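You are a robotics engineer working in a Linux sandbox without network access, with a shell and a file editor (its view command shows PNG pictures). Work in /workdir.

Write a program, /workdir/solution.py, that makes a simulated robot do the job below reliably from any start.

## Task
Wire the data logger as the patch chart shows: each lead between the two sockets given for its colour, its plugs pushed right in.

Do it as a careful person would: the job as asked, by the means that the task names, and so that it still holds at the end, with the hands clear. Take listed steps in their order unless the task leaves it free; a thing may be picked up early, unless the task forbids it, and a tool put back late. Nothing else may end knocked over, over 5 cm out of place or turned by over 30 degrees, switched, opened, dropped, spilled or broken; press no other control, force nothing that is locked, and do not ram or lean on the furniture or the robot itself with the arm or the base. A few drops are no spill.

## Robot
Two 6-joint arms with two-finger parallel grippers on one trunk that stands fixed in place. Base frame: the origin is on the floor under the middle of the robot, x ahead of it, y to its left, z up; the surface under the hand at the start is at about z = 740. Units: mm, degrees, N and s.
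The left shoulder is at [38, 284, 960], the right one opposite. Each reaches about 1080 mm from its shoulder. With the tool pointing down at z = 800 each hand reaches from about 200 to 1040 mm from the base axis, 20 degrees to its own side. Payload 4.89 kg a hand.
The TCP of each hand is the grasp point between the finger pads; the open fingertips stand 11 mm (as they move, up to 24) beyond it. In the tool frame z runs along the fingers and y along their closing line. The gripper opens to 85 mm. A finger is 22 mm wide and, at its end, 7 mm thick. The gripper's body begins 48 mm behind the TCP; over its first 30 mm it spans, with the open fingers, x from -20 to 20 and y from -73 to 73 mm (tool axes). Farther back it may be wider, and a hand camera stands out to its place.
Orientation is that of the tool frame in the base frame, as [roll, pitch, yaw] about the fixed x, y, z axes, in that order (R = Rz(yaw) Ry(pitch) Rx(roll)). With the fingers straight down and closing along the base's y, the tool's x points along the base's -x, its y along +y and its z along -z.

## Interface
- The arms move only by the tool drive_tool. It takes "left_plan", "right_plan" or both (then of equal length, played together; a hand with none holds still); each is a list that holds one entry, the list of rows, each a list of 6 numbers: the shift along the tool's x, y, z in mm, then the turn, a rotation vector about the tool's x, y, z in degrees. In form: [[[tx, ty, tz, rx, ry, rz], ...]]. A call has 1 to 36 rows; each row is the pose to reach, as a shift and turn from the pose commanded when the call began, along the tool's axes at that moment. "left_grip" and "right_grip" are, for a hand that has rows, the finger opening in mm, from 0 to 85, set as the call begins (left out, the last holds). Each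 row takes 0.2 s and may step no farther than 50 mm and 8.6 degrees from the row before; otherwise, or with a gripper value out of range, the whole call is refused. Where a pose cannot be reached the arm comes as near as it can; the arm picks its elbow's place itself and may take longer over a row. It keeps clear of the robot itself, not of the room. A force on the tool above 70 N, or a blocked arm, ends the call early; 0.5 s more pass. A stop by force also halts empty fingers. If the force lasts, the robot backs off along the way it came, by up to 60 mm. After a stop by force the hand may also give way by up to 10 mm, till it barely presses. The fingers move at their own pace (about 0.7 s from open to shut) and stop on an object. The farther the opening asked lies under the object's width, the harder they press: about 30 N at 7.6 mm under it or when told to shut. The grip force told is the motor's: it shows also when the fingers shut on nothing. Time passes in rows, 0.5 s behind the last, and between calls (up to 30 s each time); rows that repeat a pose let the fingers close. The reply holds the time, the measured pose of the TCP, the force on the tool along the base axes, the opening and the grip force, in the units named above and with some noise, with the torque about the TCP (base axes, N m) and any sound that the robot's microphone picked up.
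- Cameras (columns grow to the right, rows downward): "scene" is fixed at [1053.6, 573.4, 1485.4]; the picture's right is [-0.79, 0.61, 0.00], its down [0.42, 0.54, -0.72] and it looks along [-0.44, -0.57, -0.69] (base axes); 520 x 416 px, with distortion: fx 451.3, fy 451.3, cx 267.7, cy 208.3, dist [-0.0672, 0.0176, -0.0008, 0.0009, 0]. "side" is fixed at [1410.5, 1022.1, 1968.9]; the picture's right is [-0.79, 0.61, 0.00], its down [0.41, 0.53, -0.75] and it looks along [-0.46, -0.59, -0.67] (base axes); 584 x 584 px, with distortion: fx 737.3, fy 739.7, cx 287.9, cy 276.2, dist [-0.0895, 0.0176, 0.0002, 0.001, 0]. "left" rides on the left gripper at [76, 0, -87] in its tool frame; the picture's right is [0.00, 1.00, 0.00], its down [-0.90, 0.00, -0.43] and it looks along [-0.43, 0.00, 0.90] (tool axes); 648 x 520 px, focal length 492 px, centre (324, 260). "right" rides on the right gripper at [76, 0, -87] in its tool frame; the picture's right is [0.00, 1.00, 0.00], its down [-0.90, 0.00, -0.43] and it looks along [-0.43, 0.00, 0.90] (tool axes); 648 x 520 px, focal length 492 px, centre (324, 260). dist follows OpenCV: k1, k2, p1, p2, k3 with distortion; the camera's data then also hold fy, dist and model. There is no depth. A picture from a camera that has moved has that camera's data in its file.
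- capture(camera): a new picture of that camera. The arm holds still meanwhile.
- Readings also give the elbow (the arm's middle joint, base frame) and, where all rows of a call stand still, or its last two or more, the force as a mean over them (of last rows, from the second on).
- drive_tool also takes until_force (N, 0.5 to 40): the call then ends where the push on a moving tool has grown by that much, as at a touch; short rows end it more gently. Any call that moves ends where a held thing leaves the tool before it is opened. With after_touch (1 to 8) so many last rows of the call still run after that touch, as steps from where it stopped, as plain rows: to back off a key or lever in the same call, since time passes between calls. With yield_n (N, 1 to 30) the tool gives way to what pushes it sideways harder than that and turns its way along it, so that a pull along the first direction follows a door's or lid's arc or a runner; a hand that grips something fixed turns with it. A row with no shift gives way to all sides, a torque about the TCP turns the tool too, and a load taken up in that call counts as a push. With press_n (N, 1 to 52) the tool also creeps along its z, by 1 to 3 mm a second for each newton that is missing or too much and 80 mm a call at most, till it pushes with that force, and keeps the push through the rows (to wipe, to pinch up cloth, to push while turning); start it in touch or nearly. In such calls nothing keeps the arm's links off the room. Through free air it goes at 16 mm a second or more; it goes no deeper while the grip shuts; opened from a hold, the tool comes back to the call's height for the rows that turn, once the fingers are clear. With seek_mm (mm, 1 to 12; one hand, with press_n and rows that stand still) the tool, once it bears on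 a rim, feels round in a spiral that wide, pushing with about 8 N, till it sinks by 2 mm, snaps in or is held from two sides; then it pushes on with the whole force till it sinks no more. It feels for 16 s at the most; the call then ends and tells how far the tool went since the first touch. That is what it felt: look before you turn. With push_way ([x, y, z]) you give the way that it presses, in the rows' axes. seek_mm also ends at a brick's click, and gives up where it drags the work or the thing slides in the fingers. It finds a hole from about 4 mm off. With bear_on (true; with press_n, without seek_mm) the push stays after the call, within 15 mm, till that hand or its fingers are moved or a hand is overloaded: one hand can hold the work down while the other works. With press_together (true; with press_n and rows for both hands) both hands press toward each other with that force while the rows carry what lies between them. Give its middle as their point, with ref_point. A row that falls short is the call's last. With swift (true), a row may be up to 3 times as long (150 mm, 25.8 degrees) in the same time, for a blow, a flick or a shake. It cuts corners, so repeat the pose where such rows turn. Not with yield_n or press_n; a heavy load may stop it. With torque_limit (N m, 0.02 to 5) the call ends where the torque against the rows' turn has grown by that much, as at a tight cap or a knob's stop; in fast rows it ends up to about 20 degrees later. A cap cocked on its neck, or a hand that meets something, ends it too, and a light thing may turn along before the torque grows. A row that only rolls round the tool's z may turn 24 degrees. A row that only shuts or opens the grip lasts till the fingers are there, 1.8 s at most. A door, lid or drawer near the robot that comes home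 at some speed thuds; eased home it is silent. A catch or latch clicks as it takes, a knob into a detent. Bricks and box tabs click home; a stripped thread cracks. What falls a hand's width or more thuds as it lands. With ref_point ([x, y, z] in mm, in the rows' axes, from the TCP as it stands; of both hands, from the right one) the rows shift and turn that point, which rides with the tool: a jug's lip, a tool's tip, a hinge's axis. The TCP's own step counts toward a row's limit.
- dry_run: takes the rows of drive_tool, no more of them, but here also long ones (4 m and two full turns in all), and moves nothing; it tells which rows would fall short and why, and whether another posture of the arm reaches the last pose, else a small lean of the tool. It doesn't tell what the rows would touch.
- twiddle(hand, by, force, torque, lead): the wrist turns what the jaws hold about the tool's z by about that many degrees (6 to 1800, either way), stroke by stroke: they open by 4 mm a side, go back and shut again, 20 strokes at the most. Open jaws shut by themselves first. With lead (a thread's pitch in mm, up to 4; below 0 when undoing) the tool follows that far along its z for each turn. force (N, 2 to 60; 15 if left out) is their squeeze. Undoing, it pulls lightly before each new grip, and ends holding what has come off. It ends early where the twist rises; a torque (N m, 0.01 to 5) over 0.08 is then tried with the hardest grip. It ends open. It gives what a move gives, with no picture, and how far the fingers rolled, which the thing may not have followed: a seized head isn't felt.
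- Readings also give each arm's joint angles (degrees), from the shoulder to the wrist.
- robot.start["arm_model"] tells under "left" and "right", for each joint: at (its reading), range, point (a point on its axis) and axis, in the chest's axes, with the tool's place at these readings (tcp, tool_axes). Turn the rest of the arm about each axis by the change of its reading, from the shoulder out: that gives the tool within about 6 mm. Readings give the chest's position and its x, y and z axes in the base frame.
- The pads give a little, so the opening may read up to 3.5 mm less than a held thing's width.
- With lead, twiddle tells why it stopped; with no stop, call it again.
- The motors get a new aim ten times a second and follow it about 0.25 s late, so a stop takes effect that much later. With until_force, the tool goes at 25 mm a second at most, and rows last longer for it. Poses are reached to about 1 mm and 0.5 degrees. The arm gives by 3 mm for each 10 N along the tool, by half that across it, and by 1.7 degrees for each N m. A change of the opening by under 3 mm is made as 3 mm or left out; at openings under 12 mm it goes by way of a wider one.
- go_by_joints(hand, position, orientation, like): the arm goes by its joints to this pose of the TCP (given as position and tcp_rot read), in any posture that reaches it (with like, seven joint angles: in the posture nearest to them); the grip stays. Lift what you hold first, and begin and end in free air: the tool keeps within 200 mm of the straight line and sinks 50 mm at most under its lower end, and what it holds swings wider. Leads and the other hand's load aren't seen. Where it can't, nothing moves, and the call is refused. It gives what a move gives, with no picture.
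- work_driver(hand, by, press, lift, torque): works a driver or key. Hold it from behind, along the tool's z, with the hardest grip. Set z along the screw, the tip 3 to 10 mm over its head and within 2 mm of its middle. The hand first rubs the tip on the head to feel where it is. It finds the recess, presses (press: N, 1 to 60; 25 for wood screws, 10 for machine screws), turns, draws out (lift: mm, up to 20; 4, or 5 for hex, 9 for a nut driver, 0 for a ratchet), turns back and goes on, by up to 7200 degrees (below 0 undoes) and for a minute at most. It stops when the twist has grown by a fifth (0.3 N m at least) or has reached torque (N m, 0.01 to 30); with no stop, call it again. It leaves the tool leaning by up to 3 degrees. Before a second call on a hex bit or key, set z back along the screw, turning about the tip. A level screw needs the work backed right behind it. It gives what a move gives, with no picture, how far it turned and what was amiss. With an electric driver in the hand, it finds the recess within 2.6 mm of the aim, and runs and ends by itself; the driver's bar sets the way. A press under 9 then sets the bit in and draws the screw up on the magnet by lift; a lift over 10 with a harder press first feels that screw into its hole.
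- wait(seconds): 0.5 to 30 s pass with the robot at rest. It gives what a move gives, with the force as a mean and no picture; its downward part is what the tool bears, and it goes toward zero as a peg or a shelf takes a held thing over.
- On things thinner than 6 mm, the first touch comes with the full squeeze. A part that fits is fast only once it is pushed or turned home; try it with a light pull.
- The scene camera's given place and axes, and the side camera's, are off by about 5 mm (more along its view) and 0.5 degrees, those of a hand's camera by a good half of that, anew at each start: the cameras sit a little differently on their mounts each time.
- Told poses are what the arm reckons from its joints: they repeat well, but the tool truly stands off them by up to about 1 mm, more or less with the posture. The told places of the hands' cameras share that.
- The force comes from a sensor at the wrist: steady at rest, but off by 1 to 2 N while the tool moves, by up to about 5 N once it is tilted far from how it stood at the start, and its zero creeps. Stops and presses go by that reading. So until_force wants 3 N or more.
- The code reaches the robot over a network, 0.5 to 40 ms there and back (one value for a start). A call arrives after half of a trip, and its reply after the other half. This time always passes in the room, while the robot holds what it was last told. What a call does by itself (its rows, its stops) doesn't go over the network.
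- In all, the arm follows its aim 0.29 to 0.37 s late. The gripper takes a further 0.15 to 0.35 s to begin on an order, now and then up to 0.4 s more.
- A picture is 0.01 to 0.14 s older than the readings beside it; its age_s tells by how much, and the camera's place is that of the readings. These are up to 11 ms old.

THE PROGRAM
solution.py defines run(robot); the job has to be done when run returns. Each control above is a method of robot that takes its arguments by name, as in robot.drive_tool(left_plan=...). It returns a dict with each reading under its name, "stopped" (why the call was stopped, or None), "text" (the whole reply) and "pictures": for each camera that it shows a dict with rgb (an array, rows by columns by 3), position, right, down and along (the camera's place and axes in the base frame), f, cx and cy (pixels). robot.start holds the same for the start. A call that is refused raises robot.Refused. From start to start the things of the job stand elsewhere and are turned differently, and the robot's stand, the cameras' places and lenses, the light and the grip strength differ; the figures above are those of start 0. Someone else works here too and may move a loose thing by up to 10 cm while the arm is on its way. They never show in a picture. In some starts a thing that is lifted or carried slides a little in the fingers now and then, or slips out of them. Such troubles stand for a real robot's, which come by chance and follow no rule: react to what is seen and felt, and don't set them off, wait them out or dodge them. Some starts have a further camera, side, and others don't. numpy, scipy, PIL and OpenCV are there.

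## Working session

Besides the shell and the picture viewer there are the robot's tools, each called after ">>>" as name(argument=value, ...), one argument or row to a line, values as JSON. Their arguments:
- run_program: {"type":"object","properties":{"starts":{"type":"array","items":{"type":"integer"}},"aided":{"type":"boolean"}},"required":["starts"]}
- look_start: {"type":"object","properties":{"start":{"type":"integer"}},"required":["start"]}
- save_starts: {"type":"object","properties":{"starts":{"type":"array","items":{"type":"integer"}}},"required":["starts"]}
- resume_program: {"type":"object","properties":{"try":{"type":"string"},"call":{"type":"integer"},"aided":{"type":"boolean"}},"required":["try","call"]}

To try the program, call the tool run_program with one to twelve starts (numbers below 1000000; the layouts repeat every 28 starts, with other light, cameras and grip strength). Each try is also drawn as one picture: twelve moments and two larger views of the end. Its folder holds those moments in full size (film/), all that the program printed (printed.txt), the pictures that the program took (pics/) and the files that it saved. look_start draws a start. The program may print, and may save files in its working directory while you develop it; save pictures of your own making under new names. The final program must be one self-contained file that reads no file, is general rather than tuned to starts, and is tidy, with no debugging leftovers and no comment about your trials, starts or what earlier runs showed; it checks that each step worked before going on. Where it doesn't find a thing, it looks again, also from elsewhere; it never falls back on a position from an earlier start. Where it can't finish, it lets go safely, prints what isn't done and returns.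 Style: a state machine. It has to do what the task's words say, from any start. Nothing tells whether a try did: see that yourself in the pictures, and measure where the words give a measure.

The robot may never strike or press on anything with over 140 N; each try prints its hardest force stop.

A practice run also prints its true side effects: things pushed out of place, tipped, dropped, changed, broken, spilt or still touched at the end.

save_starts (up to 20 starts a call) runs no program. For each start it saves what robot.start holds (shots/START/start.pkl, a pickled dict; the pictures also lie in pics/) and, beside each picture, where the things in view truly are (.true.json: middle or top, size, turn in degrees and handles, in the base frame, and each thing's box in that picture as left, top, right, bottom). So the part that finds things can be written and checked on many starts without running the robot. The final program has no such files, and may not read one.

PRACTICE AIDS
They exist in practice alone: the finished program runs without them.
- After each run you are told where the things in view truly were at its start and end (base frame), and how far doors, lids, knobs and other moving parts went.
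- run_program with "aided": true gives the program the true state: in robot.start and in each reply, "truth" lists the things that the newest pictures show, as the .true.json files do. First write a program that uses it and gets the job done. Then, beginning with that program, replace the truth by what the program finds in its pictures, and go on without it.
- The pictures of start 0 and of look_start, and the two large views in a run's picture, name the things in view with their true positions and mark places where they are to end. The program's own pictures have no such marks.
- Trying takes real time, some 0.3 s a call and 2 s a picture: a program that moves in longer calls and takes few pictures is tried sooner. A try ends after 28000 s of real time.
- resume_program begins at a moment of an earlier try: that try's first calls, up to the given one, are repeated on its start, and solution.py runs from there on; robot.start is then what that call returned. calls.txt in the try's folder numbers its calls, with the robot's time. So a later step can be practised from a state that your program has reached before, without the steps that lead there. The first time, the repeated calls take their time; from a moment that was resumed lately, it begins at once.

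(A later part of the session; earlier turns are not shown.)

```bash
cd /workdir && cat src/h_job.py | tail -n +421; cat dev/hook.py
```

```text
    def second_look(self, socket):
        for way in (0, 30, -30):
            plug = self.plug_in(self.look_at(self.row.sockets[socket] - 20 * self.row.inward, 190, way, 18), socket)
            if plug:
                return plug
        return None

    def judge(self):
        """The next state, now that the plug has been seen in its socket."""
        self.loose_fits.discard(self.socket)
        if self.row_here.out(self.plug.front) < HOME_GAP:
            return self.choose
        self.loose_fits.add(self.socket)
        self.pushes[self.socket] += 1
        return self.reseat if self.pushes[self.socket] < 5 else self.choose

    def reseat(self):
        """Takes a plug that isn't right in by its boot, so that the fingers push on the back of its body."""
        plug = Plug(self.plug.front, level_axes(self.row.inward), self.plug.colour)
        gap = self.row_here.out(plug.front)
        for arm, pitch in itertools.product(self.arms, (30, 20, 40, 10)):
            axes = tool_axes(plug.forward, pitch)
            self.held = Pose(plug.at(-BODY - 2) - UP - axes @ [11, 0, fingertip(RELEASE)], axes).held(plug)
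            self.seat = self.place.seat(arm, self.held, self.socket, gap)
            if self.seat is not None:
                break
        else:
            return self.choose
        self.use(arm)
        pose = self.pose_at(gap)
        self.travel(above(pose, HOVER), RELEASE)
        if not arm.move(pose, pace=5, until_force=8):
            return self.check
        arm.grip(0)
        arm.push(self.row.inward, gap + 16, 50)
        return self.check

    # ------------------------------------------------------------ states: the end

    def inspect(self):
        """Looks at every socket once more; what has come loose meanwhile is done again."""
        self.inspections += 1
        if self.inspections > 5:
            return self.finish
        self.use(self.arms[0])
        for group in np.array_split(np.arange(len(SOCKET_STEPS)), 4):
            view = self.look_at(self.row.sockets[group].mean(axis=0) - 20 * self.row.inward, 220, 0, 18)
            for self.socket in sorted(self.place.seated.intersection(group)):
                self.plug = self.plug_in(view, self.socket)
                if self.plug is None or self.row_here.out(self.plug.front) > HOME_GAP:
                    self.plug = self.second_look(self.socket)
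                if self.plug is None:
                    self.place.seated.discard(self.socket)
                    return self.choose
                if self.judge() == self.reseat:
                    return self.reseat
        return self.finish

    def finish(self):
        self.park(self.arm)
        if not self.wiring:
            print("Not done: the boxes or the chart could not be made out, so no lead is plugged in.")
        for socket, colour in sorted(self.wiring.items()):
            if socket not in self.place.seated:
                print(f"Not done: socket {socket + 1} from the left lacks its {colour} plug.")
            elif socket in self.loose_fits:
                print(f"Not done: the {colour} plug in socket {socket + 1} from the left isn't right in.")


def run(robot):
    job = Job(robot)
    state = job.find_boxes
    while state:
        state = state()


# ---- development hook
import pickle, time as _time
np.set_printoptions(precision=1, suppress=True, linewidth=200)
_LOG = open("log.txt", "w"); _SNAP = []; _G = dict(truth=None, t=0, n=0)
def _log(*a): print(*a, file=_LOG, flush=True)
_KNOWN = ("time", "left_", "right_", "chest", "left joints", "right joints")
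class _Spy:
    def __init__(s, r): s._r = r; s.start = r.start; s.Refused = r.Refused
    def __getattr__(s, name):
        f = getattr(s._r, name)
        def g(**k):
            o = f(**k); _G["n"] += 1
            if name == "capture":
                _G["truth"] = o.get("truth"); _log(f"   #{_G['n']} capture")
            else:
                _G["t"] = o["time"]; h = "left" if "left_plan" in k else "right"
                extra = [l[:150].replace("the force on the tool changed by as much as was asked", "TOUCH").split("; the commanded")[0] for l in o["text"].splitlines() if not l.startswith(_KNOWN) and not l.startswith("truth")]
                _log(f"   #{_G['n']} t{o['time']} {h[0]} rows{len(k.get(h+'_plan',[[]])[0])}", {a: b for a, b in k.items() if "plan" not in a and a != "push_way"} or "", o[h + "_position"], "f", o.get(h + "_mean force", o[h + "_wrist_force"]), "w", o[h + "_gripper_width"], o[h + "_gripper_force"], *extra)
            return o
        return g
_move = Arm.move
def _checked_move(self, *st, **k):
    ok = _move(self, *st, **k)
    e, a = length(self.pose.position - st[-1].position), angle_between(self.pose.axes, st[-1].axes)
    if ok and (e > 3 or a > 2): _log(f"      SHORT by {e:.1f} mm {a:.1f} deg")
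    return ok
Arm.move = _checked_move
def _true(plug):
    T = _G["truth"]
    if not T or plug is None: return ""
    T = T["things"] if isinstance(T, dict) else T
    T = [t for t in T if t["name"] == f"{plug.colour} plug"]
    if not T: return ""
    t = min(T, key=lambda t: length(np.array(t["centre"]) - plug.at(-5)))
    e = (plug.at(-5) - np.array(t["centre"])) @ level_axes(plug.forward)
    return f"ERR {e} yaw {wrap(heading(plug.forward) - t['yaw'] - 90):.1f} tilt est {np.degrees(np.arcsin(plug.forward[2])):.1f} true {90 - t['tilt']} at {t['centre']}"
def _p(p): return p and (p.front, p.axes, p.colour)
def _w(j, p): return f"{p.colour}({j.row.along(p.front):.0f},{j.row.out(p.front):.0f},{wrap(heading(p.forward) - j.row.yaw):.0f})"
def run(robot):
    job = Job(_Spy(robot)); state = job.find_boxes; t0 = _time.time(); trace = []; picks = 0
    while state:
        name = state.__name__; c0 = _time.process_time()
        _log(f"[{name}] t={_G['t']}")
        state = state()
        j = job
        if name == "read_wiring" and j.wiring: _log(j.row, j.arm.mount, "".join(j.wiring[i][0] for i in sorted(j.wiring)))
        if name in ("read_wiring", "search", "put_down") and j.wiring: _log("   loose", *[_w(j, p) for p in j.loose])
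        if name == "choose":
            if state == j.study: _log("=== socket", j.socket, j.plug.colour, "aside" if j.aside else "seat"); trace.append(f"\n#{_G['n']} {j.socket}{'~' if j.aside else ''} {_w(j, j.plug)}:")
        else: trace.append(name[:4])
        if name == "study" and state == j.approach:
            g = j.pick.grasp; picks += 1
            _log("  ", j.arm.name, g, "direct", j.pick.direct, "crossings", j.clutter.crossings, _w(j, j.plug), "rest", _w(j, j.rest), _true(j.plug))
            trace.append(f"{j.arm.name[0]}({g.along:.0f},{g.pitch},{g.yaw},{g.roll:.0f},{g.lift}){'' if j.pick.direct else '>' + _w(j, j.rest)[len(j.plug.colour):]}")
        if name == "approach": _log("  ", j.pick.plug.front, _true(j.pick.plug))
        if name == "grip": trace.append(f"{j.arm.width}")
        if name in ("grip", "aim") and j.held is not None and state in (j.lift, j.enter): _log("   held", j.held.front, j.held.forward * 57.3, _true(j.arm.pose.holding(j.held)), "rowshift", j.row_here and j.row_here.first - j.row.first)
        if name in ("enter", "push"): _log(f"   gap {j.gap():.1f}")
        if name == "check" and j.plug: _log(f"   seen gap {j.row_here.out(j.plug.front):.1f}", _true(j.plug), j.row_here.first - j.row.first); trace.append(f"{j.row_here.out(j.plug.front):.1f}")
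        _SNAP.append(dict(state=name, n=_G["n"], socket=j.socket, arm=j.arm.name, mount=j.arm.mount, width=j.arm.width, pose=(j.arm.pose.position, j.arm.pose.axes), row=j.place and (j.row.first, j.row.yaw), row_here=j.row_here and j.row_here.first,
                          plug=_p(j.plug), held=_p(j.held), pick=j.pick and _p(j.pick.plug), rest=_p(j.rest), loose=[_p(p) for p in j.loose], truth=_G["truth"], seated=j.place and set(j.place.seated)))
        pickle.dump(_SNAP, open("snap.pkl", "wb")); open("trace.txt", "w").write(" ".join(trace) + "\n")
        if _G["t"] > 3600 and state == j.choose: state = j.finish
    print("seated", job.place and len(job.place.seated), "picks", picks, "sim", _G["t"], "real", round(_time.time() - t0))
```

>>> run_program(
  starts=[0,1,2,3,4,7],
  aided=true,
)

```text
start 0: the program ran to its end; ended at 1104 s after 558 calls; force stops 0; side effects: none; picture: runs/010_start0/film.png
truly, at the start (base frame, mm): green lead middle [940.0, 157.0, 743.0]; green plug middle [974.0, 39.0, 747.0], turned -178.0 degrees; green plug middle [922.0, 39.0, 747.0], turned -176.0 degrees; yellow lead middle [877.0, 190.0, 742.0]; yellow plug middle [879.0, 77.0, 747.0], turned 165.0 degrees; yellow plug middle [828.0, 72.0, 747.0], turned 170.0 degrees; blue lead middle [771.0, 100.0, 743.0]; blue plug middle [767.0, -21.0, 747.0], turned 165.0 degrees; blue plug middle [716.0, -8.0, 747.0], turned 165.0 degrees; red lead middle [667.0, 112.0, 743.0]; red plug middle [665.0, -9.0, 747.0], turned 166.0 degrees; red plug middle [614.0, 3.0, 747.0], turned 166.0 degrees; purple lead middle [548.0, 83.0, 743.0]; purple plug middle [572.0, -36.0, 747.0], turned 179.0 degrees; purple plug middle [520.0, -35.0, 747.0], turned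 179.0 degrees; orange lead middle [496.0, 181.0, 743.0]
truly, at the end (base frame, mm): green lead middle [772.0, 13.0, 758.0]; green plug middle [894.0, -83.0, 772.0], turned -180.0 degrees; green plug middle [650.0, -83.0, 772.0], turned 180.0 degrees; yellow lead middle [858.0, 28.0, 755.0]; yellow plug middle [936.0, -83.0, 772.0], turned -180.0 degrees; yellow plug middle [776.0, -83.0, 772.0], turned 180.0 degrees; blue lead middle [772.0, 28.0, 757.0]; blue plug middle [852.0, -83.0, 772.0], turned 180.0 degrees; blue plug middle [692.0, -83.0, 772.0], turned 180.0 degrees; red lead middle [857.0, 13.0, 756.0]; red plug middle [978.0, -83.0, 772.0], turned -180.0 degrees; red plug middle [734.0, -83.0, 772.0], turned 180.0 degrees; purple lead middle [489.0, 33.0, 757.0]; purple plug middle [524.0, -83.0, 772.0], turned -180.0 degrees; purple plug middle [447.0, -83.0, 772.0], turned 180.0 degrees; orange lead middle [506.0, 22.0, 757.0]
seated 14 picks 25 sim 1104.2 real 1258

start 1: the program ran to its end; ended at 1267 s after 643 calls; force stops 0; side effects: none; picture: runs/010_start1/film.png
truly, at the start (base frame, mm): green lead middle [900.0, 208.0, 741.0]; green plug middle [966.0, 106.0, 747.0], turned -160.0 degrees; green plug middle [917.0, 88.0, 747.0], turned -160.0 degrees; yellow lead middle [869.0, 118.0, 743.0]; yellow plug middle [912.0, 2.0, 747.0], turned 178.0 degrees; yellow plug middle [860.0, 4.0, 747.0], turned 178.0 degrees; blue lead middle [696.0, 115.0, 744.0]; blue plug middle [779.0, 27.0, 747.0], turned -154.0 degrees; blue plug middle [734.0, 0.0, 747.0], turned -149.0 degrees; red lead middle [670.0, 120.0, 746.0]; red plug middle [683.0, -1.0, 747.0], turned 173.0 degrees; red plug middle [631.0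, 6.0, 747.0], turned 174.0 degrees; purple lead middle [589.0, 140.0, 743.0]; purple plug middle [573.0, 20.0, 747.0], turned 160.0 degrees; purple plug middle [524.0, 38.0, 747.0], turned 160.0 degrees; orange lead middle [428.0, 159.0, 743.0]
truly, at the end (base frame, mm): green lead middle [771.0, 13.0, 757.0]; green plug middle [894.0, -83.0, 772.0], turned -180.0 degrees; green plug middle [650.0, -83.0, 772.0], turned 180.0 degrees; yellow lead middle [847.0, 27.0, 755.0]; yellow plug middle [936.0, -83.0, 772.0], turned -180.0 degrees; yellow plug middle [776.0, -83.0, 772.0], turned 180.0 degrees; blue lead middle [773.0, 27.0, 757.0]; blue plug middle [852.0, -83.0, 772.0], turned 180.0 degrees; blue plug middle [692.0, -83.0, 772.0], turned 180.0 degrees; red lead middle [857.0, 12.0, 755.0]; red plug middle [978.0, -83.0, 772.0], turned -180.0 degrees; red plug middle [734.0, -83.0, 772.0], turned 180.0 degrees; purple lead middle [484.0, 34.0, 757.0]; purple plug middle [524.0, -83.0, 772.0], turned 180.0 degrees; purple plug middle [447.0, -83.0, 772.0], turned -180.0 degrees; orange lead middle [506.0, 22.0, 757.0]
seated 14 picks 29 sim 1266.7 real 1457

start 2: the program crashed; ended at 802 s after 416 calls; force stops 0; side effects: lg grey lead a is still touched; picture: runs/010_start2/film.png
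truly, at the start (base frame, mm): green lead middle [980.0, 99.0, 743.0]; green plug middle [1010.0, -18.0, 747.0], turned -178.0 degrees; green plug middle [958.0, -20.0, 747.0], turned -178.0 degrees; yellow lead middle [888.0, 88.0, 743.0]; yellow plug middle [884.0, -33.0, 747.0], turned 166.0 degrees; yellow plug middle [834.0, -20.0, 747.0], turned 166.0 degrees; blue lead middle [791.0, 137.0, 743.0]; blue plug middle [777.0, 17.0, 747.0], turned 161.0 degrees; blue plug middle [728.0, 34.0, 747.0], turned 161.0 degrees; red lead middle [620.0, 128.0, 743.0]; red plug middle [667.0, 16.0, 747.0], turned -170.0 degrees; red plug middle [616.0, 7.0, 747.0], turned -170.0 degrees; purple lead middle [556.0, 96.0, 743.0]; purple plug middle [580.0, -22.0, 747.0], turned 179.0 degrees; purple plug middle [528.0, -21.0, 747.0], turned 179.0 degrees; orange lead middle [387.0, 115.0, 743.0]
truly, at the end (base frame, mm): green lead middle [772.0, 13.0, 757.0]; green plug middle [894.0, -83.0, 772.0], turned 180.0 degrees; green plug middle [650.0, -83.0, 772.0], turned 180.0 degrees; yellow lead middle [857.0, 12.0, 757.0]; yellow plug middle [776.0, -83.0, 772.0], turned 180.0 degrees; yellow plug middle [936.0, -83.0, 772.0], turned -180.0 degrees; blue lead middle [768.0, 27.0, 756.0]; blue plug middle [852.0, -83.0, 772.0], turned 180.0 degrees; blue plug middle [692.0, -83.0, 772.0], turned 180.0 degrees; red lead middle [857.0, 13.0, 756.0]; red plug middle [978.0, -83.0, 772.0], turned -180.0 degrees; red plug middle [734.0, -83.0, 772.0], turned 180.0 degrees; purple lead middle [513.0, 238.0, 736.0]; purple plug middle [600.0, 126.0, 747.0], turned -148.0 degrees; purple plug middle [461.0, 128.0, 747.0], turned 178.0 degrees; orange lead middle [410.0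, 235.0, 737.0]
Traceback (most recent call last):
  File "solution.py", line 1674, in run
    state = state()
  File "solution.py", line 1538, in push
    self.arm.push(self.row.inward, self.gap() + past, 3.2 * past)
    ~~~~~~~~~~~~~^^^^^^^^^^^^^^^^^^^^^^^^^^^^^^^^^^^^^^^^^^^^^^^^
  File "solution.py", line 821, in push
    if self.move(end, pace=3, until_force=limit):
       ~~~~~~~~~^^^^^^^^^^^^^^^^^^^^^^^^^^^^^^^^
  File "solution.py", line 1653, in _checked_move
    ok = _move(self, *st, **k)
  File "solution.py", line 812, in move
    if not self.drive(part + part[-1:], **options):
           ~~~~~~~~~~^^^^^^^^^^^^^^^^^^^^^^^^^^^^^
  File "solution.py", line 791, in drive
    reply = self.robot.drive_tool(**options)
  File "solution.py", line 1642, in g
    o = f(**k); _G["n"] += 1
Refused: 48.0 is not a number from 0.5 to 40

start 3: the program crashed; ended at 498 s after 253 calls; force stops 0; side effects: lg yellow lead a is still touched; picture: runs/010_start3/film.png
truly, at the start (base frame, mm): green lead middle [903.0, 96.0, 743.0]; green plug middle [976.0, -1.0, 747.0], turned -156.0 degrees; green plug middle [929.0, -23.0, 747.0], turned -156.0 degrees; yellow lead middle [850.0, 98.0, 744.0]; yellow plug middle [866.0, -24.0, 747.0], turned -178.0 degrees; yellow plug middle [816.0, -15.0, 747.0], turned 175.0 degrees; blue lead middle [766.0, 96.0, 743.0]; blue plug middle [769.0, -25.0, 747.0], turned 172.0 degrees; blue plug middle [719.0, -15.0, 747.0], turned 167.0 degrees; red lead middle [644.0, 96.0, 743.0]; red plug middle [667.0, -23.0, 747.0], turned -180.0 degrees; red plug middle [615.0, -23.0, 747.0], turned 180.0 degrees; purple lead middle [571.0, 93.0, 743.0]; purple plug middle [576.0, -29.0, 747.0], turned 168.0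 degrees; purple plug middle [525.0, -18.0, 747.0], turned 168.0 degrees; orange lead middle [422.0, 124.0, 743.0]
truly, at the end (base frame, mm): green lead middle [923.0, 241.0, 734.0]; green plug middle [999.0, 126.0, 747.0], turned -151.0 degrees; green plug middle [905.0, 136.0, 747.0], turned -161.0 degrees; yellow lead middle [851.0, 28.0, 755.0]; yellow plug middle [936.0, -81.0, 772.0], turned -180.0 degrees; yellow plug middle [776.0, -83.0, 772.0], turned 180.0 degrees; blue lead middle [749.0, 240.0, 735.0]; blue plug middle [729.0, 133.0, 747.0], turned 161.0 degrees; blue plug middle [754.0, 120.0, 747.0], turned -175.0 degrees; red lead middle [857.0, 13.0, 755.0]; red plug middle [978.0, -82.0, 772.0], turned -180.0 degrees; red plug middle [734.0, -83.0, 772.0], turned 180.0 degrees; purple lead middle [571.0, 93.0, 743.0]; purple plug middle [576.0, -29.0, 747.0], turned 168.0 degrees; purple plug middle [525.0, -18.0, 747.0], turned 168.0 degrees; orange lead middle [422.0, 124.0, 743.0]
Traceback (most recent call last):
  File "solution.py", line 1674, in run
    state = state()
  File "solution.py", line 1589, in reseat
    arm.push(self.row.inward, gap + 16, 50)
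    ~~~~~~~~^^^^^^^^^^^^^^^^^^^^^^^^^^^^^^^
  File "solution.py", line 821, in push
    if self.move(end, pace=3, until_force=limit):
       ~~~~~~~~~^^^^^^^^^^^^^^^^^^^^^^^^^^^^^^^^
  File "solution.py", line 1653, in _checked_move
    ok = _move(self, *st, **k)
  File "solution.py", line 812, in move
    if not self.drive(part + part[-1:], **options):
           ~~~~~~~~~~^^^^^^^^^^^^^^^^^^^^^^^^^^^^^
  File "solution.py", line 791, in drive
    reply = self.robot.drive_tool(**options)
  File "solution.py", line 1642, in g
    o = f(**k); _G["n"] += 1
Refused: 50 is not a number from 0.5 to 40

start 4: the program crashed; ended at 293 s after 154 calls; force stops 0; side effects: lg red lead a is still touched; picture: runs/010_start4/film.png
truly, at the start (base frame, mm): green lead middle [1011.0, 26.0, 743.0]; green plug middle [1023.0, -94.0, 747.0], turned 173.0 degrees; green plug middle [971.0, -88.0, 747.0], turned 173.0 degrees; yellow lead middle [906.0, -2.0, 743.0]; yellow plug middle [926.0, -121.0, 747.0], turned 177.0 degrees; yellow plug middle [874.0, -119.0, 747.0], turned 177.0 degrees; blue lead middle [720.0, -3.0, 746.0]; blue plug middle [813.0, -55.0, 747.0], turned -145.0 degrees; blue plug middle [773.0, -130.0, 747.0], turned -155.0 degrees; red lead middle [711.0, -16.0, 744.0]; red plug middle [717.0, -144.0, 747.0], turned 178.0 degrees; red plug middle [671.0, -122.0, 747.0], turned 175.0 degrees; purple lead middle [592.0, 46.0, 743.0]; purple plug middle [630.0, -69.0, 747.0], turned -174.0 degrees; purple plug middle [578.0, -74.0, 747.0], turned -174.0 degrees; orange lead middle [518.0, 1.0, 743.0]
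truly, at the end (base frame, mm): green lead middle [1011.0, 26.0, 743.0]; green plug middle [1023.0, -94.0, 747.0], turned 173.0 degrees; green plug middle [971.0, -88.0, 747.0], turned 173.0 degrees; yellow lead middle [836.0, 151.0, 730.0]; yellow plug middle [867.0, 26.0, 747.0], turned -172.0 degrees; yellow plug middle [797.0, 46.0, 747.0], turned 178.0 degrees; blue lead middle [910.0, 13.0, 752.0]; blue plug middle [965.0, 13.0, 747.0], turned -160.0 degrees; blue plug middle [941.0, -131.0, 749.0], turned 165.0 degrees; red lead middle [913.0, -61.0, 753.0]; red plug middle [1028.0, -180.0, 772.0], turned 180.0 degrees; red plug middle [733.0, -90.0, 747.0], turned 109.0 degrees; purple lead middle [592.0, 46.0, 743.0]; purple plug middle [630.0, -69.0, 747.0], turned -174.0 degrees; purple plug middle [578.0, -74.0, 747.0], turned -174.0 degrees; orange lead middle [518.0, 1.0, 743.0]
Traceback (most recent call last):
  File "solution.py", line 1674, in run
    state = state()
  File "solution.py", line 1538, in push
    self.arm.push(self.row.inward, self.gap() + past, 3.2 * past)
    ~~~~~~~~~~~~~^^^^^^^^^^^^^^^^^^^^^^^^^^^^^^^^^^^^^^^^^^^^^^^^
  File "solution.py", line 821, in push
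    if self.move(end, pace=3, until_force=limit):
       ~~~~~~~~~^^^^^^^^^^^^^^^^^^^^^^^^^^^^^^^^
  File "solution.py", line 1653, in _checked_move
    ok = _move(self, *st, **k)
  File "solution.py", line 812, in move
    if not self.drive(part + part[-1:], **options):
           ~~~~~~~~~~^^^^^^^^^^^^^^^^^^^^^^^^^^^^^
  File "solution.py", line 791, in drive
    reply = self.robot.drive_tool(**options)
  File "solution.py", line 1642, in g
    o = f(**k); _G["n"] += 1
Refused: 48.0 is not a number from 0.5 to 40

start 7: the program ran to its end; ended at 2031 s after 1060 calls; force stops 0; side effects: none; picture: runs/010_start7/film.png
truly, at the start (base frame, mm): green lead middle [976.0, 18.0, 743.0]; green plug middle [1025.0, -92.0, 747.0], turned -166.0 degrees; green plug middle [974.0, -104.0, 747.0], turned -167.0 degrees; yellow lead middle [921.0, 18.0, 745.0]; yellow plug middle [924.0, -105.0, 747.0], turned 171.0 degrees; yellow plug middle [876.0, -92.0, 747.0], turned 171.0 degrees; blue lead middle [862.0, 44.0, 744.0]; blue plug middle [810.0, -65.0, 747.0], turned 141.0 degrees; blue plug middle [768.0, -33.0, 747.0], turned 141.0 degrees; red lead middle [701.0, -15.0, 743.0]; red plug middle [739.0, -130.0, 747.0], turned -174.0 degrees; red plug middle [687.0, -135.0, 747.0], turned -174.0 degrees; purple lead middle [565.0, -3.0, 743.0]; purple plug middle [607.0, -116.0, 747.0], turned -172.0 degrees; purple plug middle [556.0, -123.0, 747.0], turned -172.0 degrees; orange lead middle [482.0, -9.0, 743.0]
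truly, at the end (base frame, mm): green lead middle [820.0, -90.0, 756.0]; green plug middle [944.0, -182.0, 772.0], turned -180.0 degrees; green plug middle [700.0, -183.0, 772.0], turned 180.0 degrees; yellow lead middle [876.0, -93.0, 758.0]; yellow plug middle [986.0, -182.0, 772.0], turned 179.0 degrees; yellow plug middle [826.0, -183.0, 772.0], turned -180.0 degrees; blue lead middle [840.0, -102.0, 761.0]; blue plug middle [742.0, -183.0, 772.0], turned 179.0 degrees; blue plug middle [902.0, -183.0, 772.0], turned -180.0 degrees; red lead middle [907.0, -88.0, 755.0]; red plug middle [1028.0, -182.0, 772.0], turned -179.0 degrees; red plug middle [784.0, -183.0, 772.0], turned 180.0 degrees; purple lead middle [534.0, -66.0, 757.0]; purple plug middle [574.0, -183.0, 772.0], turned 180.0 degrees; purple plug middle [497.0, -183.0, 772.0], turned -180.0 degrees; orange lead middle [561.0, -81.0, 763.0]
seated 14 picks 51 sim 2030.8 real 2532
```

```bash
cd /workdir && for s in 0 1 2 3 4 7; do echo "== $s"; cat runs/010_start$s/trace.txt | cut -c1-230; done
```

```text
== 0
find read sear sear 
#17 2~ green(4,121,3): stud l(-21,30,15,0,1.3)>(5,213,15) appr grip 14.1 lift shif put_ 
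#36 7~ green(55,132,7): stud l(-21,30,0,0,1.3)>(51,213,15) appr grip 14.1 lift shif put_ 
#55 1~ yellow(101,179,-6): stud l(-12,30,-15,0,1.3)>(98,213,15) appr grip 14.1 lift shif put_ 
#74 4~ yellow(147,187,-0): stud l(-12,30,0,0,1.3)>(146,231,-15) appr grip 14.1 lift shif put_ 
#93 3~ blue(212,62,-15): stud l(-21,30,0,0,1.3)>(189,212,0) appr grip 14.1 lift shif put_ 
#112 6~ blue(250,132,8): stud l(-21,30,0,0,1.3)>(254,212,0) appr grip 14.1 lift shif put_ 
#131 0 red(314,74,-13): stud l(-21,30,0,0,1.3) appr grip 14.1 lift carr aim ente push chec -0.1 
#152 5 red(365,86,-14): stud 
#154 5 red(264,108,-72): stud l(-21,30,0,0,1.3) appr grip 14.1 lift carr aim ente push chec -0.4 
#177 1 yellow(99,210,2): stud l(-21,40,0,0,5.0) appr grip 14.1 lift carr aim ente push chec -0.3 
#198 4 yellow(144,228,-6): stud sear 
#202 7~ green(39,185,19): stud l(-21,30,0,0,1.3)>(66,212,0) appr grip 14.1 lift shif put_ 
#221 4 yellow(142,207,-77): stud l(-21,20,30,0,1.3) appr grip 14.1 lift carr aim ente push chec -0.6 
#242 7 green(62,212,7): stud l(-21,30,0,0,1.3) appr grip 14.1 lift carr aim ente push chec -0.3 
#265 2 green(-21,223,29): stud 
#267 2 green(84,221,80): stud l(-21,30,-15,0,1.3) appr grip 14.1 lift carr aim ente push chec -0.1 
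#292 6 blue(254,211,1): stud l(-21,30,0,0,1.3) appr grip 14.1 lift carr aim ente push chec -0.2 
#313 3 blue(179,200,13): stud l(-21,30,0,0,1.3) appr grip 14.1 lift carr aim ente push chec -0.5 
#338 10~ purple(406,47,-1): stud l(-21,30,0,0,1.3)>(406,212,0) appr grip 14.1 lift shif put_ 
#357 11~ purple(458,47,-1): stud l(-21,30,0,0,1.3)>(448,212,0) appr grip 14.1 lift shif put_ 
#376 8~ orange(499,147,1): stud l(-21,30,0,0,1.3)>(500,212,0) appr grip 14.1 lift shif put_ 
#395 12~ orange(548,161,-3): stud l(-21,30,15,0,1.3)>(547,212,0) appr grip 14.1 lift shif put_ 
#414 9 grey(608,153,-16): stud l(-21,30,0,0,1.3) appr grip 14.1 lift carr aim ente push chec -0.3 
#436 13 grey(660,165,-16): stud l(-21,30,0,0,1.3) appr grip 14.1 lift carr aim ente push chec -0.3 
#457 12 orange(546,211,2): stud l(-21,30,0,0,5.0) appr grip 14.1 lift carr aim ente push chec -0.0 
#478 8 orange(491,198,6): stud l(-21,30,-15,0,5.0) appr grip 14.1 lift carr aim ente push chec -0.2 
#501 11 purple(449,211,-1): stud l(-21,30,0,0,1.3) appr grip 14.1 lift carr aim ente push chec -0.1 
#524 10 purple(393,193,-14): stud l(-21,30,0,0,1.3) appr grip 14.1 lift carr aim ente push chec -0.5 insp fini
== 1
find read sear sear 
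#19 7~ green(59,171,20): stud l(-21,30,0,0,5.0)>(110,213,15) appr grip 14.0 lift shif put_ 
#38 1~ yellow(65,84,-2): stud l(-12,30,0,0,1.3)>(73,231,15) appr grip 14.0 lift shif put_ 
#57 4~ yellow(128,149,13): stud l(-12,30,0,0,1.3)>(175,212,0) appr grip 14.0 lift shif put_ 
#76 3~ blue(197,110,26): stud l(-21,30,0,0,1.3)>(219,212,0) appr grip 14.0 lift shif put_ 
#95 3~ blue(181,183,36): stud l(20,20,0,0,1.3)>(223,212,0) appr grip 6.4 lift shif put_ 
#113 6~ blue(242,84,31): stud l(-21,30,0,0,1.3)>(266,212,0) appr grip 14.0 lift shif put_ 
#132 0 red(290,98,2): stud l(-21,30,0,0,1.3) appr grip 14.0 lift carr aim ente push chec -0.0 
#154 5 red(346,100,6): stud l(-21,30,0,0,1.3) appr grip 14.0 lift carr aim ente push chec -0.1 
#175 4 yellow(172,211,1): stud sear 
#179 3~ blue(133,112,19): stud sear 
#187 3~ blue(134,113,18): stud l(-12,30,0,0,1.3)>(264,230,0) appr grip 14.0 lift shif put_ 
#206 3~ blue(178,110,-3): stud l(-50,8,0,0,0.2)>(216,212,0) appr grip 2.8 lift shif put_ 
#223 4 yellow(158,232,9): stud l(20,8,180,0,1.3)>(267,230,0) appr grip 6.4 lift shif put_ 
#243 1 yellow(69,231,20): stud l(-21,30,0,0,1.3) appr grip 14.0 lift carr aim ente push chec 0.2 
#264 4 yellow(263,228,-16): stud sear 
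#270 7~ green(133,174,-10): stud l(-21,30,0,0,1.3)>(81,231,15) appr grip 14.0 lift shif put_ 
#289 4 yellow(283,267,-99): stud l(-21,30,-15,0,1.3) appr grip 14.0 lift carr aim ente push chec -0.1 
#313 7 green(84,228,12): stud sear 
#317 7 green(84,228,12): stud l(-21,30,0,0,1.3) appr grip 14.0 lift carr aim ente push chec -0.0 
#338 2 green(12,192,16): stud l(-21,30,-15,0,1.3) appr grip 14.0 lift carr aim ente push chec -0.0 
#359 3 blue(183,204,-7): stud l(-21,30,0,0,1.3) appr grip 14.0 lift carr aim ente push chec -0.0 
#380 6 blue(222,196,-18): stud l(-21,30,0,0,5.0) appr grip 14.0 lift carr aim ente push chec -0.1 
#401 10~ purple(405,104,-11): stud l(-21,30,0,0,1.3)>(399,212,0) appr grip 14.0 lift shif put_ 
#420 11~ purple(451,144,13): stud l(-21,30,0,0,1.3)>(458,212,0) appr grip 14.0 lift shif put_ 
#439 8~ orange(524,124,-0): stud l(20,8,0,0,1.3)>(524,212,0) appr grip 6.4 lift shif put_ 
#457 8~ orange(482,174,25): stud l(-21,30,0,0,1.3)>(511,212,0) appr grip 14.0 lift shif put_ 
#476 12~ orange(576,124,0): stud l(20,8,0,0,1.3)>(559,212,0) appr grip 6.4 lift shif put_ 
#494 9 grey(647,62,-20): stud l(-21,30,0,0,1.3) appr grip 14.0 lift carr aim ente push chec 0.1 
#517 13 grey(687,108,159): stud l(-21,30,0,0,1.3) appr grip 14.0 lift carr aim ente push chec -0.4 
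#542 12 orange(559,211,0): stud l(-21,30,0,0,5.0) appr grip 14.0 lift carr aim ente push chec 0.0 
#564 8 orange(482,177,5): stud l(-21,40,-30,0,5.0) appr grip 14.0 lift carr aim ente push chec 0.0 
#587 11 purple(455,213,5): stud l(-21,30,0,0,1.3) appr grip 14.0 lift carr aim ente push chec -0.0 
#609 10 purple(388,204,18): stud l(-21,30,-30,0,1.3) appr grip 14.0 lift carr aim ente push chec 0.1 insp fini
== 2
find read sear 
#15 7~ green(19,63,2): stud l(-21,40,15,0,1.3)>(12,213,15) appr grip 14.1 lift shif put_ 
#34 1~ yellow(95,49,-14): stud l(-21,30,15,0,1.3)>(129,235,-35) appr grip 14.1 lift shif put_ 
#53 4~ yellow(129,180,7): stud l(-12,30,0,0,1.3)>(76,213,-15) appr grip 14.1 lift shif put_ 
#72 3~ blue(202,100,-19): stud l(-21,30,0,0,1.3)>(194,212,0) appr grip 14.1 lift shif put_ 
#91 6~ blue(247,141,13): stud l(-21,30,0,0,1.3)>(254,212,0) appr grip 14.1 lift shif put_ 
#110 0 red(310,99,10): stud l(-21,30,0,0,1.3) appr grip 14.1 lift carr aim ente push chec -1.3 
#133 5 red(361,89,10): stud 
#135 5 red(269,108,-74): stud l(-21,30,0,0,1.3) appr grip 14.1 lift carr aim ente push chec -0.1 
#157 1 yellow(48,208,-6): stud l(-50,8,0,0,0.2)>(126,212,0) appr grip 6.4 lift shif put_ sear 
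#176 1 yellow(70,206,30): stud l(-21,30,0,0,1.3) appr grip 14.1 lift carr aim ente push chec -1.1 
#197 4 yellow(124,211,-3): stud 
#199 4 yellow(152,137,84): stud l(-21,20,30,0,1.3) appr grip 14.1 lift carr aim ente push chec -0.0 
#220 7 green(25,201,-13): stud l(-21,30,15,0,1.3) appr grip 14.1 lift carr aim ente push chec -0.0 
#243 2 green(-32,137,-15): stud sear 
#247 2 green(73,169,87): stud l(-21,30,-30,0,5.0) appr grip 14.1 lift carr aim ente push chec -1.1 
#271 6 blue(254,211,3): stud l(-21,30,0,0,5.0) appr grip 14.1 lift carr aim ente push chec -0.3 
#292 3 blue(232,192,-10): stud sear 
#296 3 blue(222,170,-4): stud l(-21,30,0,0,1.3) appr grip 14.1 lift carr aim ente push chec -0.9 
#319 10~ purple(398,61,-1): stud l(-21,30,0,0,1.3)>(397,212,0) appr grip 14.1 lift shif put_ 
#338 11~ purple(450,62,-1): stud l(-21,30,0,0,1.3)>(515,212,0) appr grip 14.1 lift shif put_ 
#357 8~ orange(521,97,21): stud l(20,8,0,0,1.3)>(564,212,0) appr grip 6.4 lift shif put_ 
#375 12~ orange(570,78,21): stud l(20,8,0,0,1.3)>(607,212,0) appr grip 6.4 lift shif put_ 
#393 9 grey(630,125,36): stud l(-21,30,0,0,1.3) appr grip 14.1 lift carr aim ente
== 3
find read sear 
#15 2~ green(-0,82,25): stud l(-21,30,0,0,1.3)>(4,213,15) appr grip 14.0 lift shif put_ 
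#34 7~ green(47,61,24): stud l(-21,30,0,0,1.3)>(75,213,15) appr grip 14.0 lift shif put_ 
#53 1~ yellow(112,59,0): stud l(-21,30,0,0,1.3)>(123,213,15) appr grip 14.0 lift shif put_ 
#72 4~ yellow(154,144,14): stud l(-21,30,0,0,1.3)>(169,231,-15) appr grip 14.0 lift shif put_ 
#91 3~ blue(209,58,-9): stud l(-21,30,0,0,1.3)>(269,212,0) appr grip 14.0 lift shif put_ 
#110 6~ blue(271,166,24): stud l(20,8,0,0,1.3)>(219,230,0) appr grip 6.5 lift shif put_ 
#128 0 red(311,60,1): stud l(-21,30,0,0,1.3) appr grip 14.0 lift carr aim ente push chec 1.5 
#151 5 red(363,60,-0): stud 
#153 5 red(255,91,-66): stud l(-21,30,0,0,1.3) appr grip 14.0 lift carr aim ente push chec -0.1 
#174 4 yellow(168,231,-13): stud l(-21,30,0,0,1.3) appr grip 14.0 lift carr aim ente push chec 0.4 
#197 1 yellow(107,203,5): stud sear 
#201 1 yellow(64,170,76): stud l(11,8,-20,0,1.3)>(133,212,0) appr grip 21.5 let_ 
#210 1 yellow(64,170,76): stud l(20,20,-20,0,1.3)>(133,212,0) appr grip 6.5 lift shif put_ 
#228 1 yellow(129,203,40): stud l(-21,30,0,0,1.3) appr grip 14.0 lift carr aim ente push chec 1.7
== 4
find read sear sear 
#17 2~ green(5,89,-6): stud 
#19 2~ green(6,89,-6): stud 
#21 2~ green(6,89,-6): stud 
#23 2~ green(6,89,-6): stud 
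#25 2~ green(5,89,-6): stud 
#27 2~ green(6,89,-6): stud 
#29 2~ green(6,89,-6): stud 
#31 1~ yellow(102,61,-2): stud l(-21,50,15,0,1.3)>(179,217,35) appr grip 14.0 lift shif put_ 
#50 4~ yellow(185,149,41): stud l(11,8,0,0,1.3)>(245,231,-15) appr grip 6.5 lift shif put_ 
#68 3~ blue(212,129,35): stud l(-21,30,0,0,1.3)>(125,213,15) appr grip 14.0 lift shif put_ 
#87 6~ blue(253,53,25): stud l(-21,30,0,0,1.3)>(351,231,-15) appr grip 14.0 lift shif put_ 
#106 0 red(335,193,-2): stud l(20,30,0,0,1.3)>(294,212,0) appr grip 6.5 lift shif put_ 
#124 0 red(295,209,2): stud r(-21,20,0,0,1.3) appr grip 14.0 lift carr aim ente
== 7
find read sear sear 
#17 2~ green(2,91,14): stud l(-150,30,20,0,0.2)>(22,247,65) appr grip 2.9 lift shif put_ 
#34 7~ green(61,149,40): stud l(-21,30,0,0,1.3)>(105,213,15) appr grip 14.1 lift shif put_ sear 
#55 1~ yellow(109,116,23): stud l(-21,30,0,0,1.3)>(161,212,0) appr grip 14.1 lift shif put_ 
#74 1~ yellow(123,185,26): stud l(-21,30,0,14,1.3)>(160,231,15) appr grip 14.1 lift shif put_ 
#93 4~ yellow(152,137,30): stud l(-21,30,0,0,1.3)>(183,213,15) appr grip 14.1 lift shif put_ 
#112 3~ blue(227,131,14): stud l(-21,30,0,0,1.3)>(234,213,15) appr grip 14.1 lift shif put_ 
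#131 6~ blue(271,152,21): stud l(11,8,0,0,1.3)>(274,213,15) appr grip 14.1 let_ 
#141 6~ blue(271,152,21): stud l(20,30,0,0,1.3)>(279,213,15) appr grip 6.4 lift shif put_ sear 
#161 0 red(289,53,6): stud r(-21,20,0,0,1.3) appr grip 14.1 lift carr aim ente push chec -0.9 
#195 5 red(340,47,6): stud 
#199 5 red(259,78,-65): stud l(-21,30,30,0,1.3) appr grip 14.1 lift carr aim ente push chec -0.0 
#220 4 yellow(170,206,46): stud l(-21,30,0,0,1.3) appr grip 14.1 lift carr aim ente push chec -0.1 
#243 1 yellow(146,234,49): stud sear sear 
#249 1 yellow(36,136,66): stud l(-12,40,-15,0,1.3)>(190,217,35) appr grip 14.1 lift shif put_ 
#268 1 yellow(129,213,63): stud l(-21,30,-15,0,1.3)>(194,235,35) appr grip 14.1 lift shif put_ 
#287 1 yellow(171,245,59): stud l(-25,30,-15,0,1.3)>(195,217,35) appr grip 14.1 lift shif put_ 
#306 1 yellow(185,213,36): stud l(20,8,0,0,1.3)>(201,235,35) appr grip 6.4 lift shif put_ 
#324 1 yellow(193,237,43): stud sear 
#328 1 yellow(193,237,44): stud l(-25,30,0,0,1.3)>(197,235,35) appr grip 14.1 lift shif put_ 
#347 1 yellow(196,236,35): stud l(20,20,0,0,1.3)>(245,213,15) appr grip 6.4 lift shif put_ 
#365 1 yellow(208,230,38): stud l(-21,30,0,0,1.3)>(234,213,15) appr grip 14.1 lift shif put_ 
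#384 1 yellow(232,214,16): stud l(-21,30,30,0,1.3)>(240,213,15) appr grip 14.1 lift shif put_ 
#403 1 yellow(240,213,15): stud 
#405 3~ blue(316,119,-39): stud l(-12,30,0,0,1.3)>(362,235,-35) appr grip 14.1 lift shif put_ 
#424 3~ blue(352,174,-40): stud l(11,8,0,0,1.3)>(484,230,0) appr grip 14.1 let_ 
#434 3~ blue(352,174,-41): stud 
#436 7 green(102,213,18): stud l(-21,30,0,0,1.3) appr grip 14.1 lift carr aim ente push chec -0.1 
#458 2 green(40,214,26): stud l(-21,30,-45,0,1.3)>(136,212,0) appr grip 14.1 lift shif put_ 
#477 2 green(119,209,44): stud l(-21,30,0,0,1.3) appr grip 14.1 lift carr aim ente push chec 0.0 
#499 3 blue(363,173,-44): stud l(-21,30,0,0,1.3) appr grip 14.1 lift carr aim ente push chec 0.1 
#522 6 blue(386,251,-87): stud sear 
#526 1~ yellow(124,147,33): stud sear 
#530 1~ yellow(125,147,33): stud l(-21,30,0,0,1.3)>(172,217,35) appr grip 14.1 lift shif put_ 
#549 1~ yellow(126,174,13): stud l(-21,30,0,0,1.3)>(172,217,35) appr grip 14.1 lift shif put_ 
#568 1~ yellow(128,188,18): stud 
#570 6 blue(325,125,-85): stud l(-21,20,0,0,1.3) appr grip 14.1 lift carr aim ente push chec -0.5 
#592 10~ purple(426,96,-167): stud l(-21,30,0,0,1.3)>(424,212,0) appr grip 14.1 lift shif put_ 
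#611 11~ purple(471,59,8): stud l(-21,30,0,0,1.3)>(474,212,0) appr grip 14.1 lift shif put_ 
#630 8~ orange(523,53,0): stud l(20,8,0,0,1.3)>(531,213,-15) appr grip 6.4 lift shif put_ 
#648 12~ orange(562,153,9): stud l(20,8,0,0,1.3)>(567,212,0) appr grip 6.4 lift shif put_ 
#666 9 grey(642,94,-18): stud l(-21,30,0,0,1.3) appr grip 14.1 lift carr aim ente push chec -0.2 
#689 13 grey(690,113,-15): stud l(-21,30,0,0,1.3) appr grip 14.1 lift carr aim ente push chec -0.7 
#711 12 orange(566,211,1): stud l(-50,8,0,0,0.2)>(574,212,0) appr grip 6.4 lift shif put_ 
#728 12 orange(574,212,0): stud l(-21,30,0,0,5.0) appr grip 14.1 lift carr aim ente push chec -0.2 
#751 8 orange(516,197,7): stud l(-21,30,-30,0,5.0) appr grip 14.1 lift carr aim ente with take put_ 
#779 8 orange(490,148,113): stud l(20,20,180,0,1.3)>(573,212,0) appr grip 6.4 lift shif put_ 
#798 8 orange(601,128,13): stud l(-21,30,0,0,5.0) appr grip 14.1 lift carr aim ente push chec -0.3 
#819 11 purple(508,221,-33): stud l(-21,30,0,0,1.3) appr grip 14.1 lift carr aim ente push chec -0.4 
#840 10 purple(347,163,13): stud l(-21,20,-15,0,1.3) appr grip 14.1 lift carr aim ente push chec -0.2 
#863 1 yellow(129,188,18): stud l(-12,20,0,0,1.3)>(223,213,15) appr grip 14.1 lift shif put_ 
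#882 1 yellow(213,195,19): stud l(-21,30,0,0,5.0)>(206,235,35) appr grip 14.1 lift shif put_ 
#901 1 yellow(196,221,44): stud l(20,8,0,0,1.3)>(191,217,35) appr grip 6.4 lift shif put_ 
#919 1 yellow(191,215,35): stud l(-21,30,0,0,1.3)>(175,217,35) appr grip 14.1 lift shif put_ 
#938 1 yellow(179,210,27): stud l(11,20,0,0,1.3)>(232,231,15) appr grip 6.4 lift shif put_ 
#956 1 yellow(206,217,21): stud l(-21,20,0,0,5.0)>(176,217,35) appr grip 14.1 lift shif put_ 
#975 1 yellow(189,206,7): stud l(-21,30,0,0,5.0)>(233,213,15) appr grip 14.1 lift shif put_ 
#994 1 yellow(229,212,16): stud l(11,8,0,0,1.3)>(204,217,35) appr grip 14.1 let_ 
#1004 1 yellow(229,211,15): stud l(-12,20,0,0,5.0)>(236,213,15) appr grip 14.1 lift shif put_ 
#1023 1 yellow(233,211,15): stud r(-21,20,0,0,5.0) appr grip 14.1 lift carr aim ente push chec -0.7 insp fini
```

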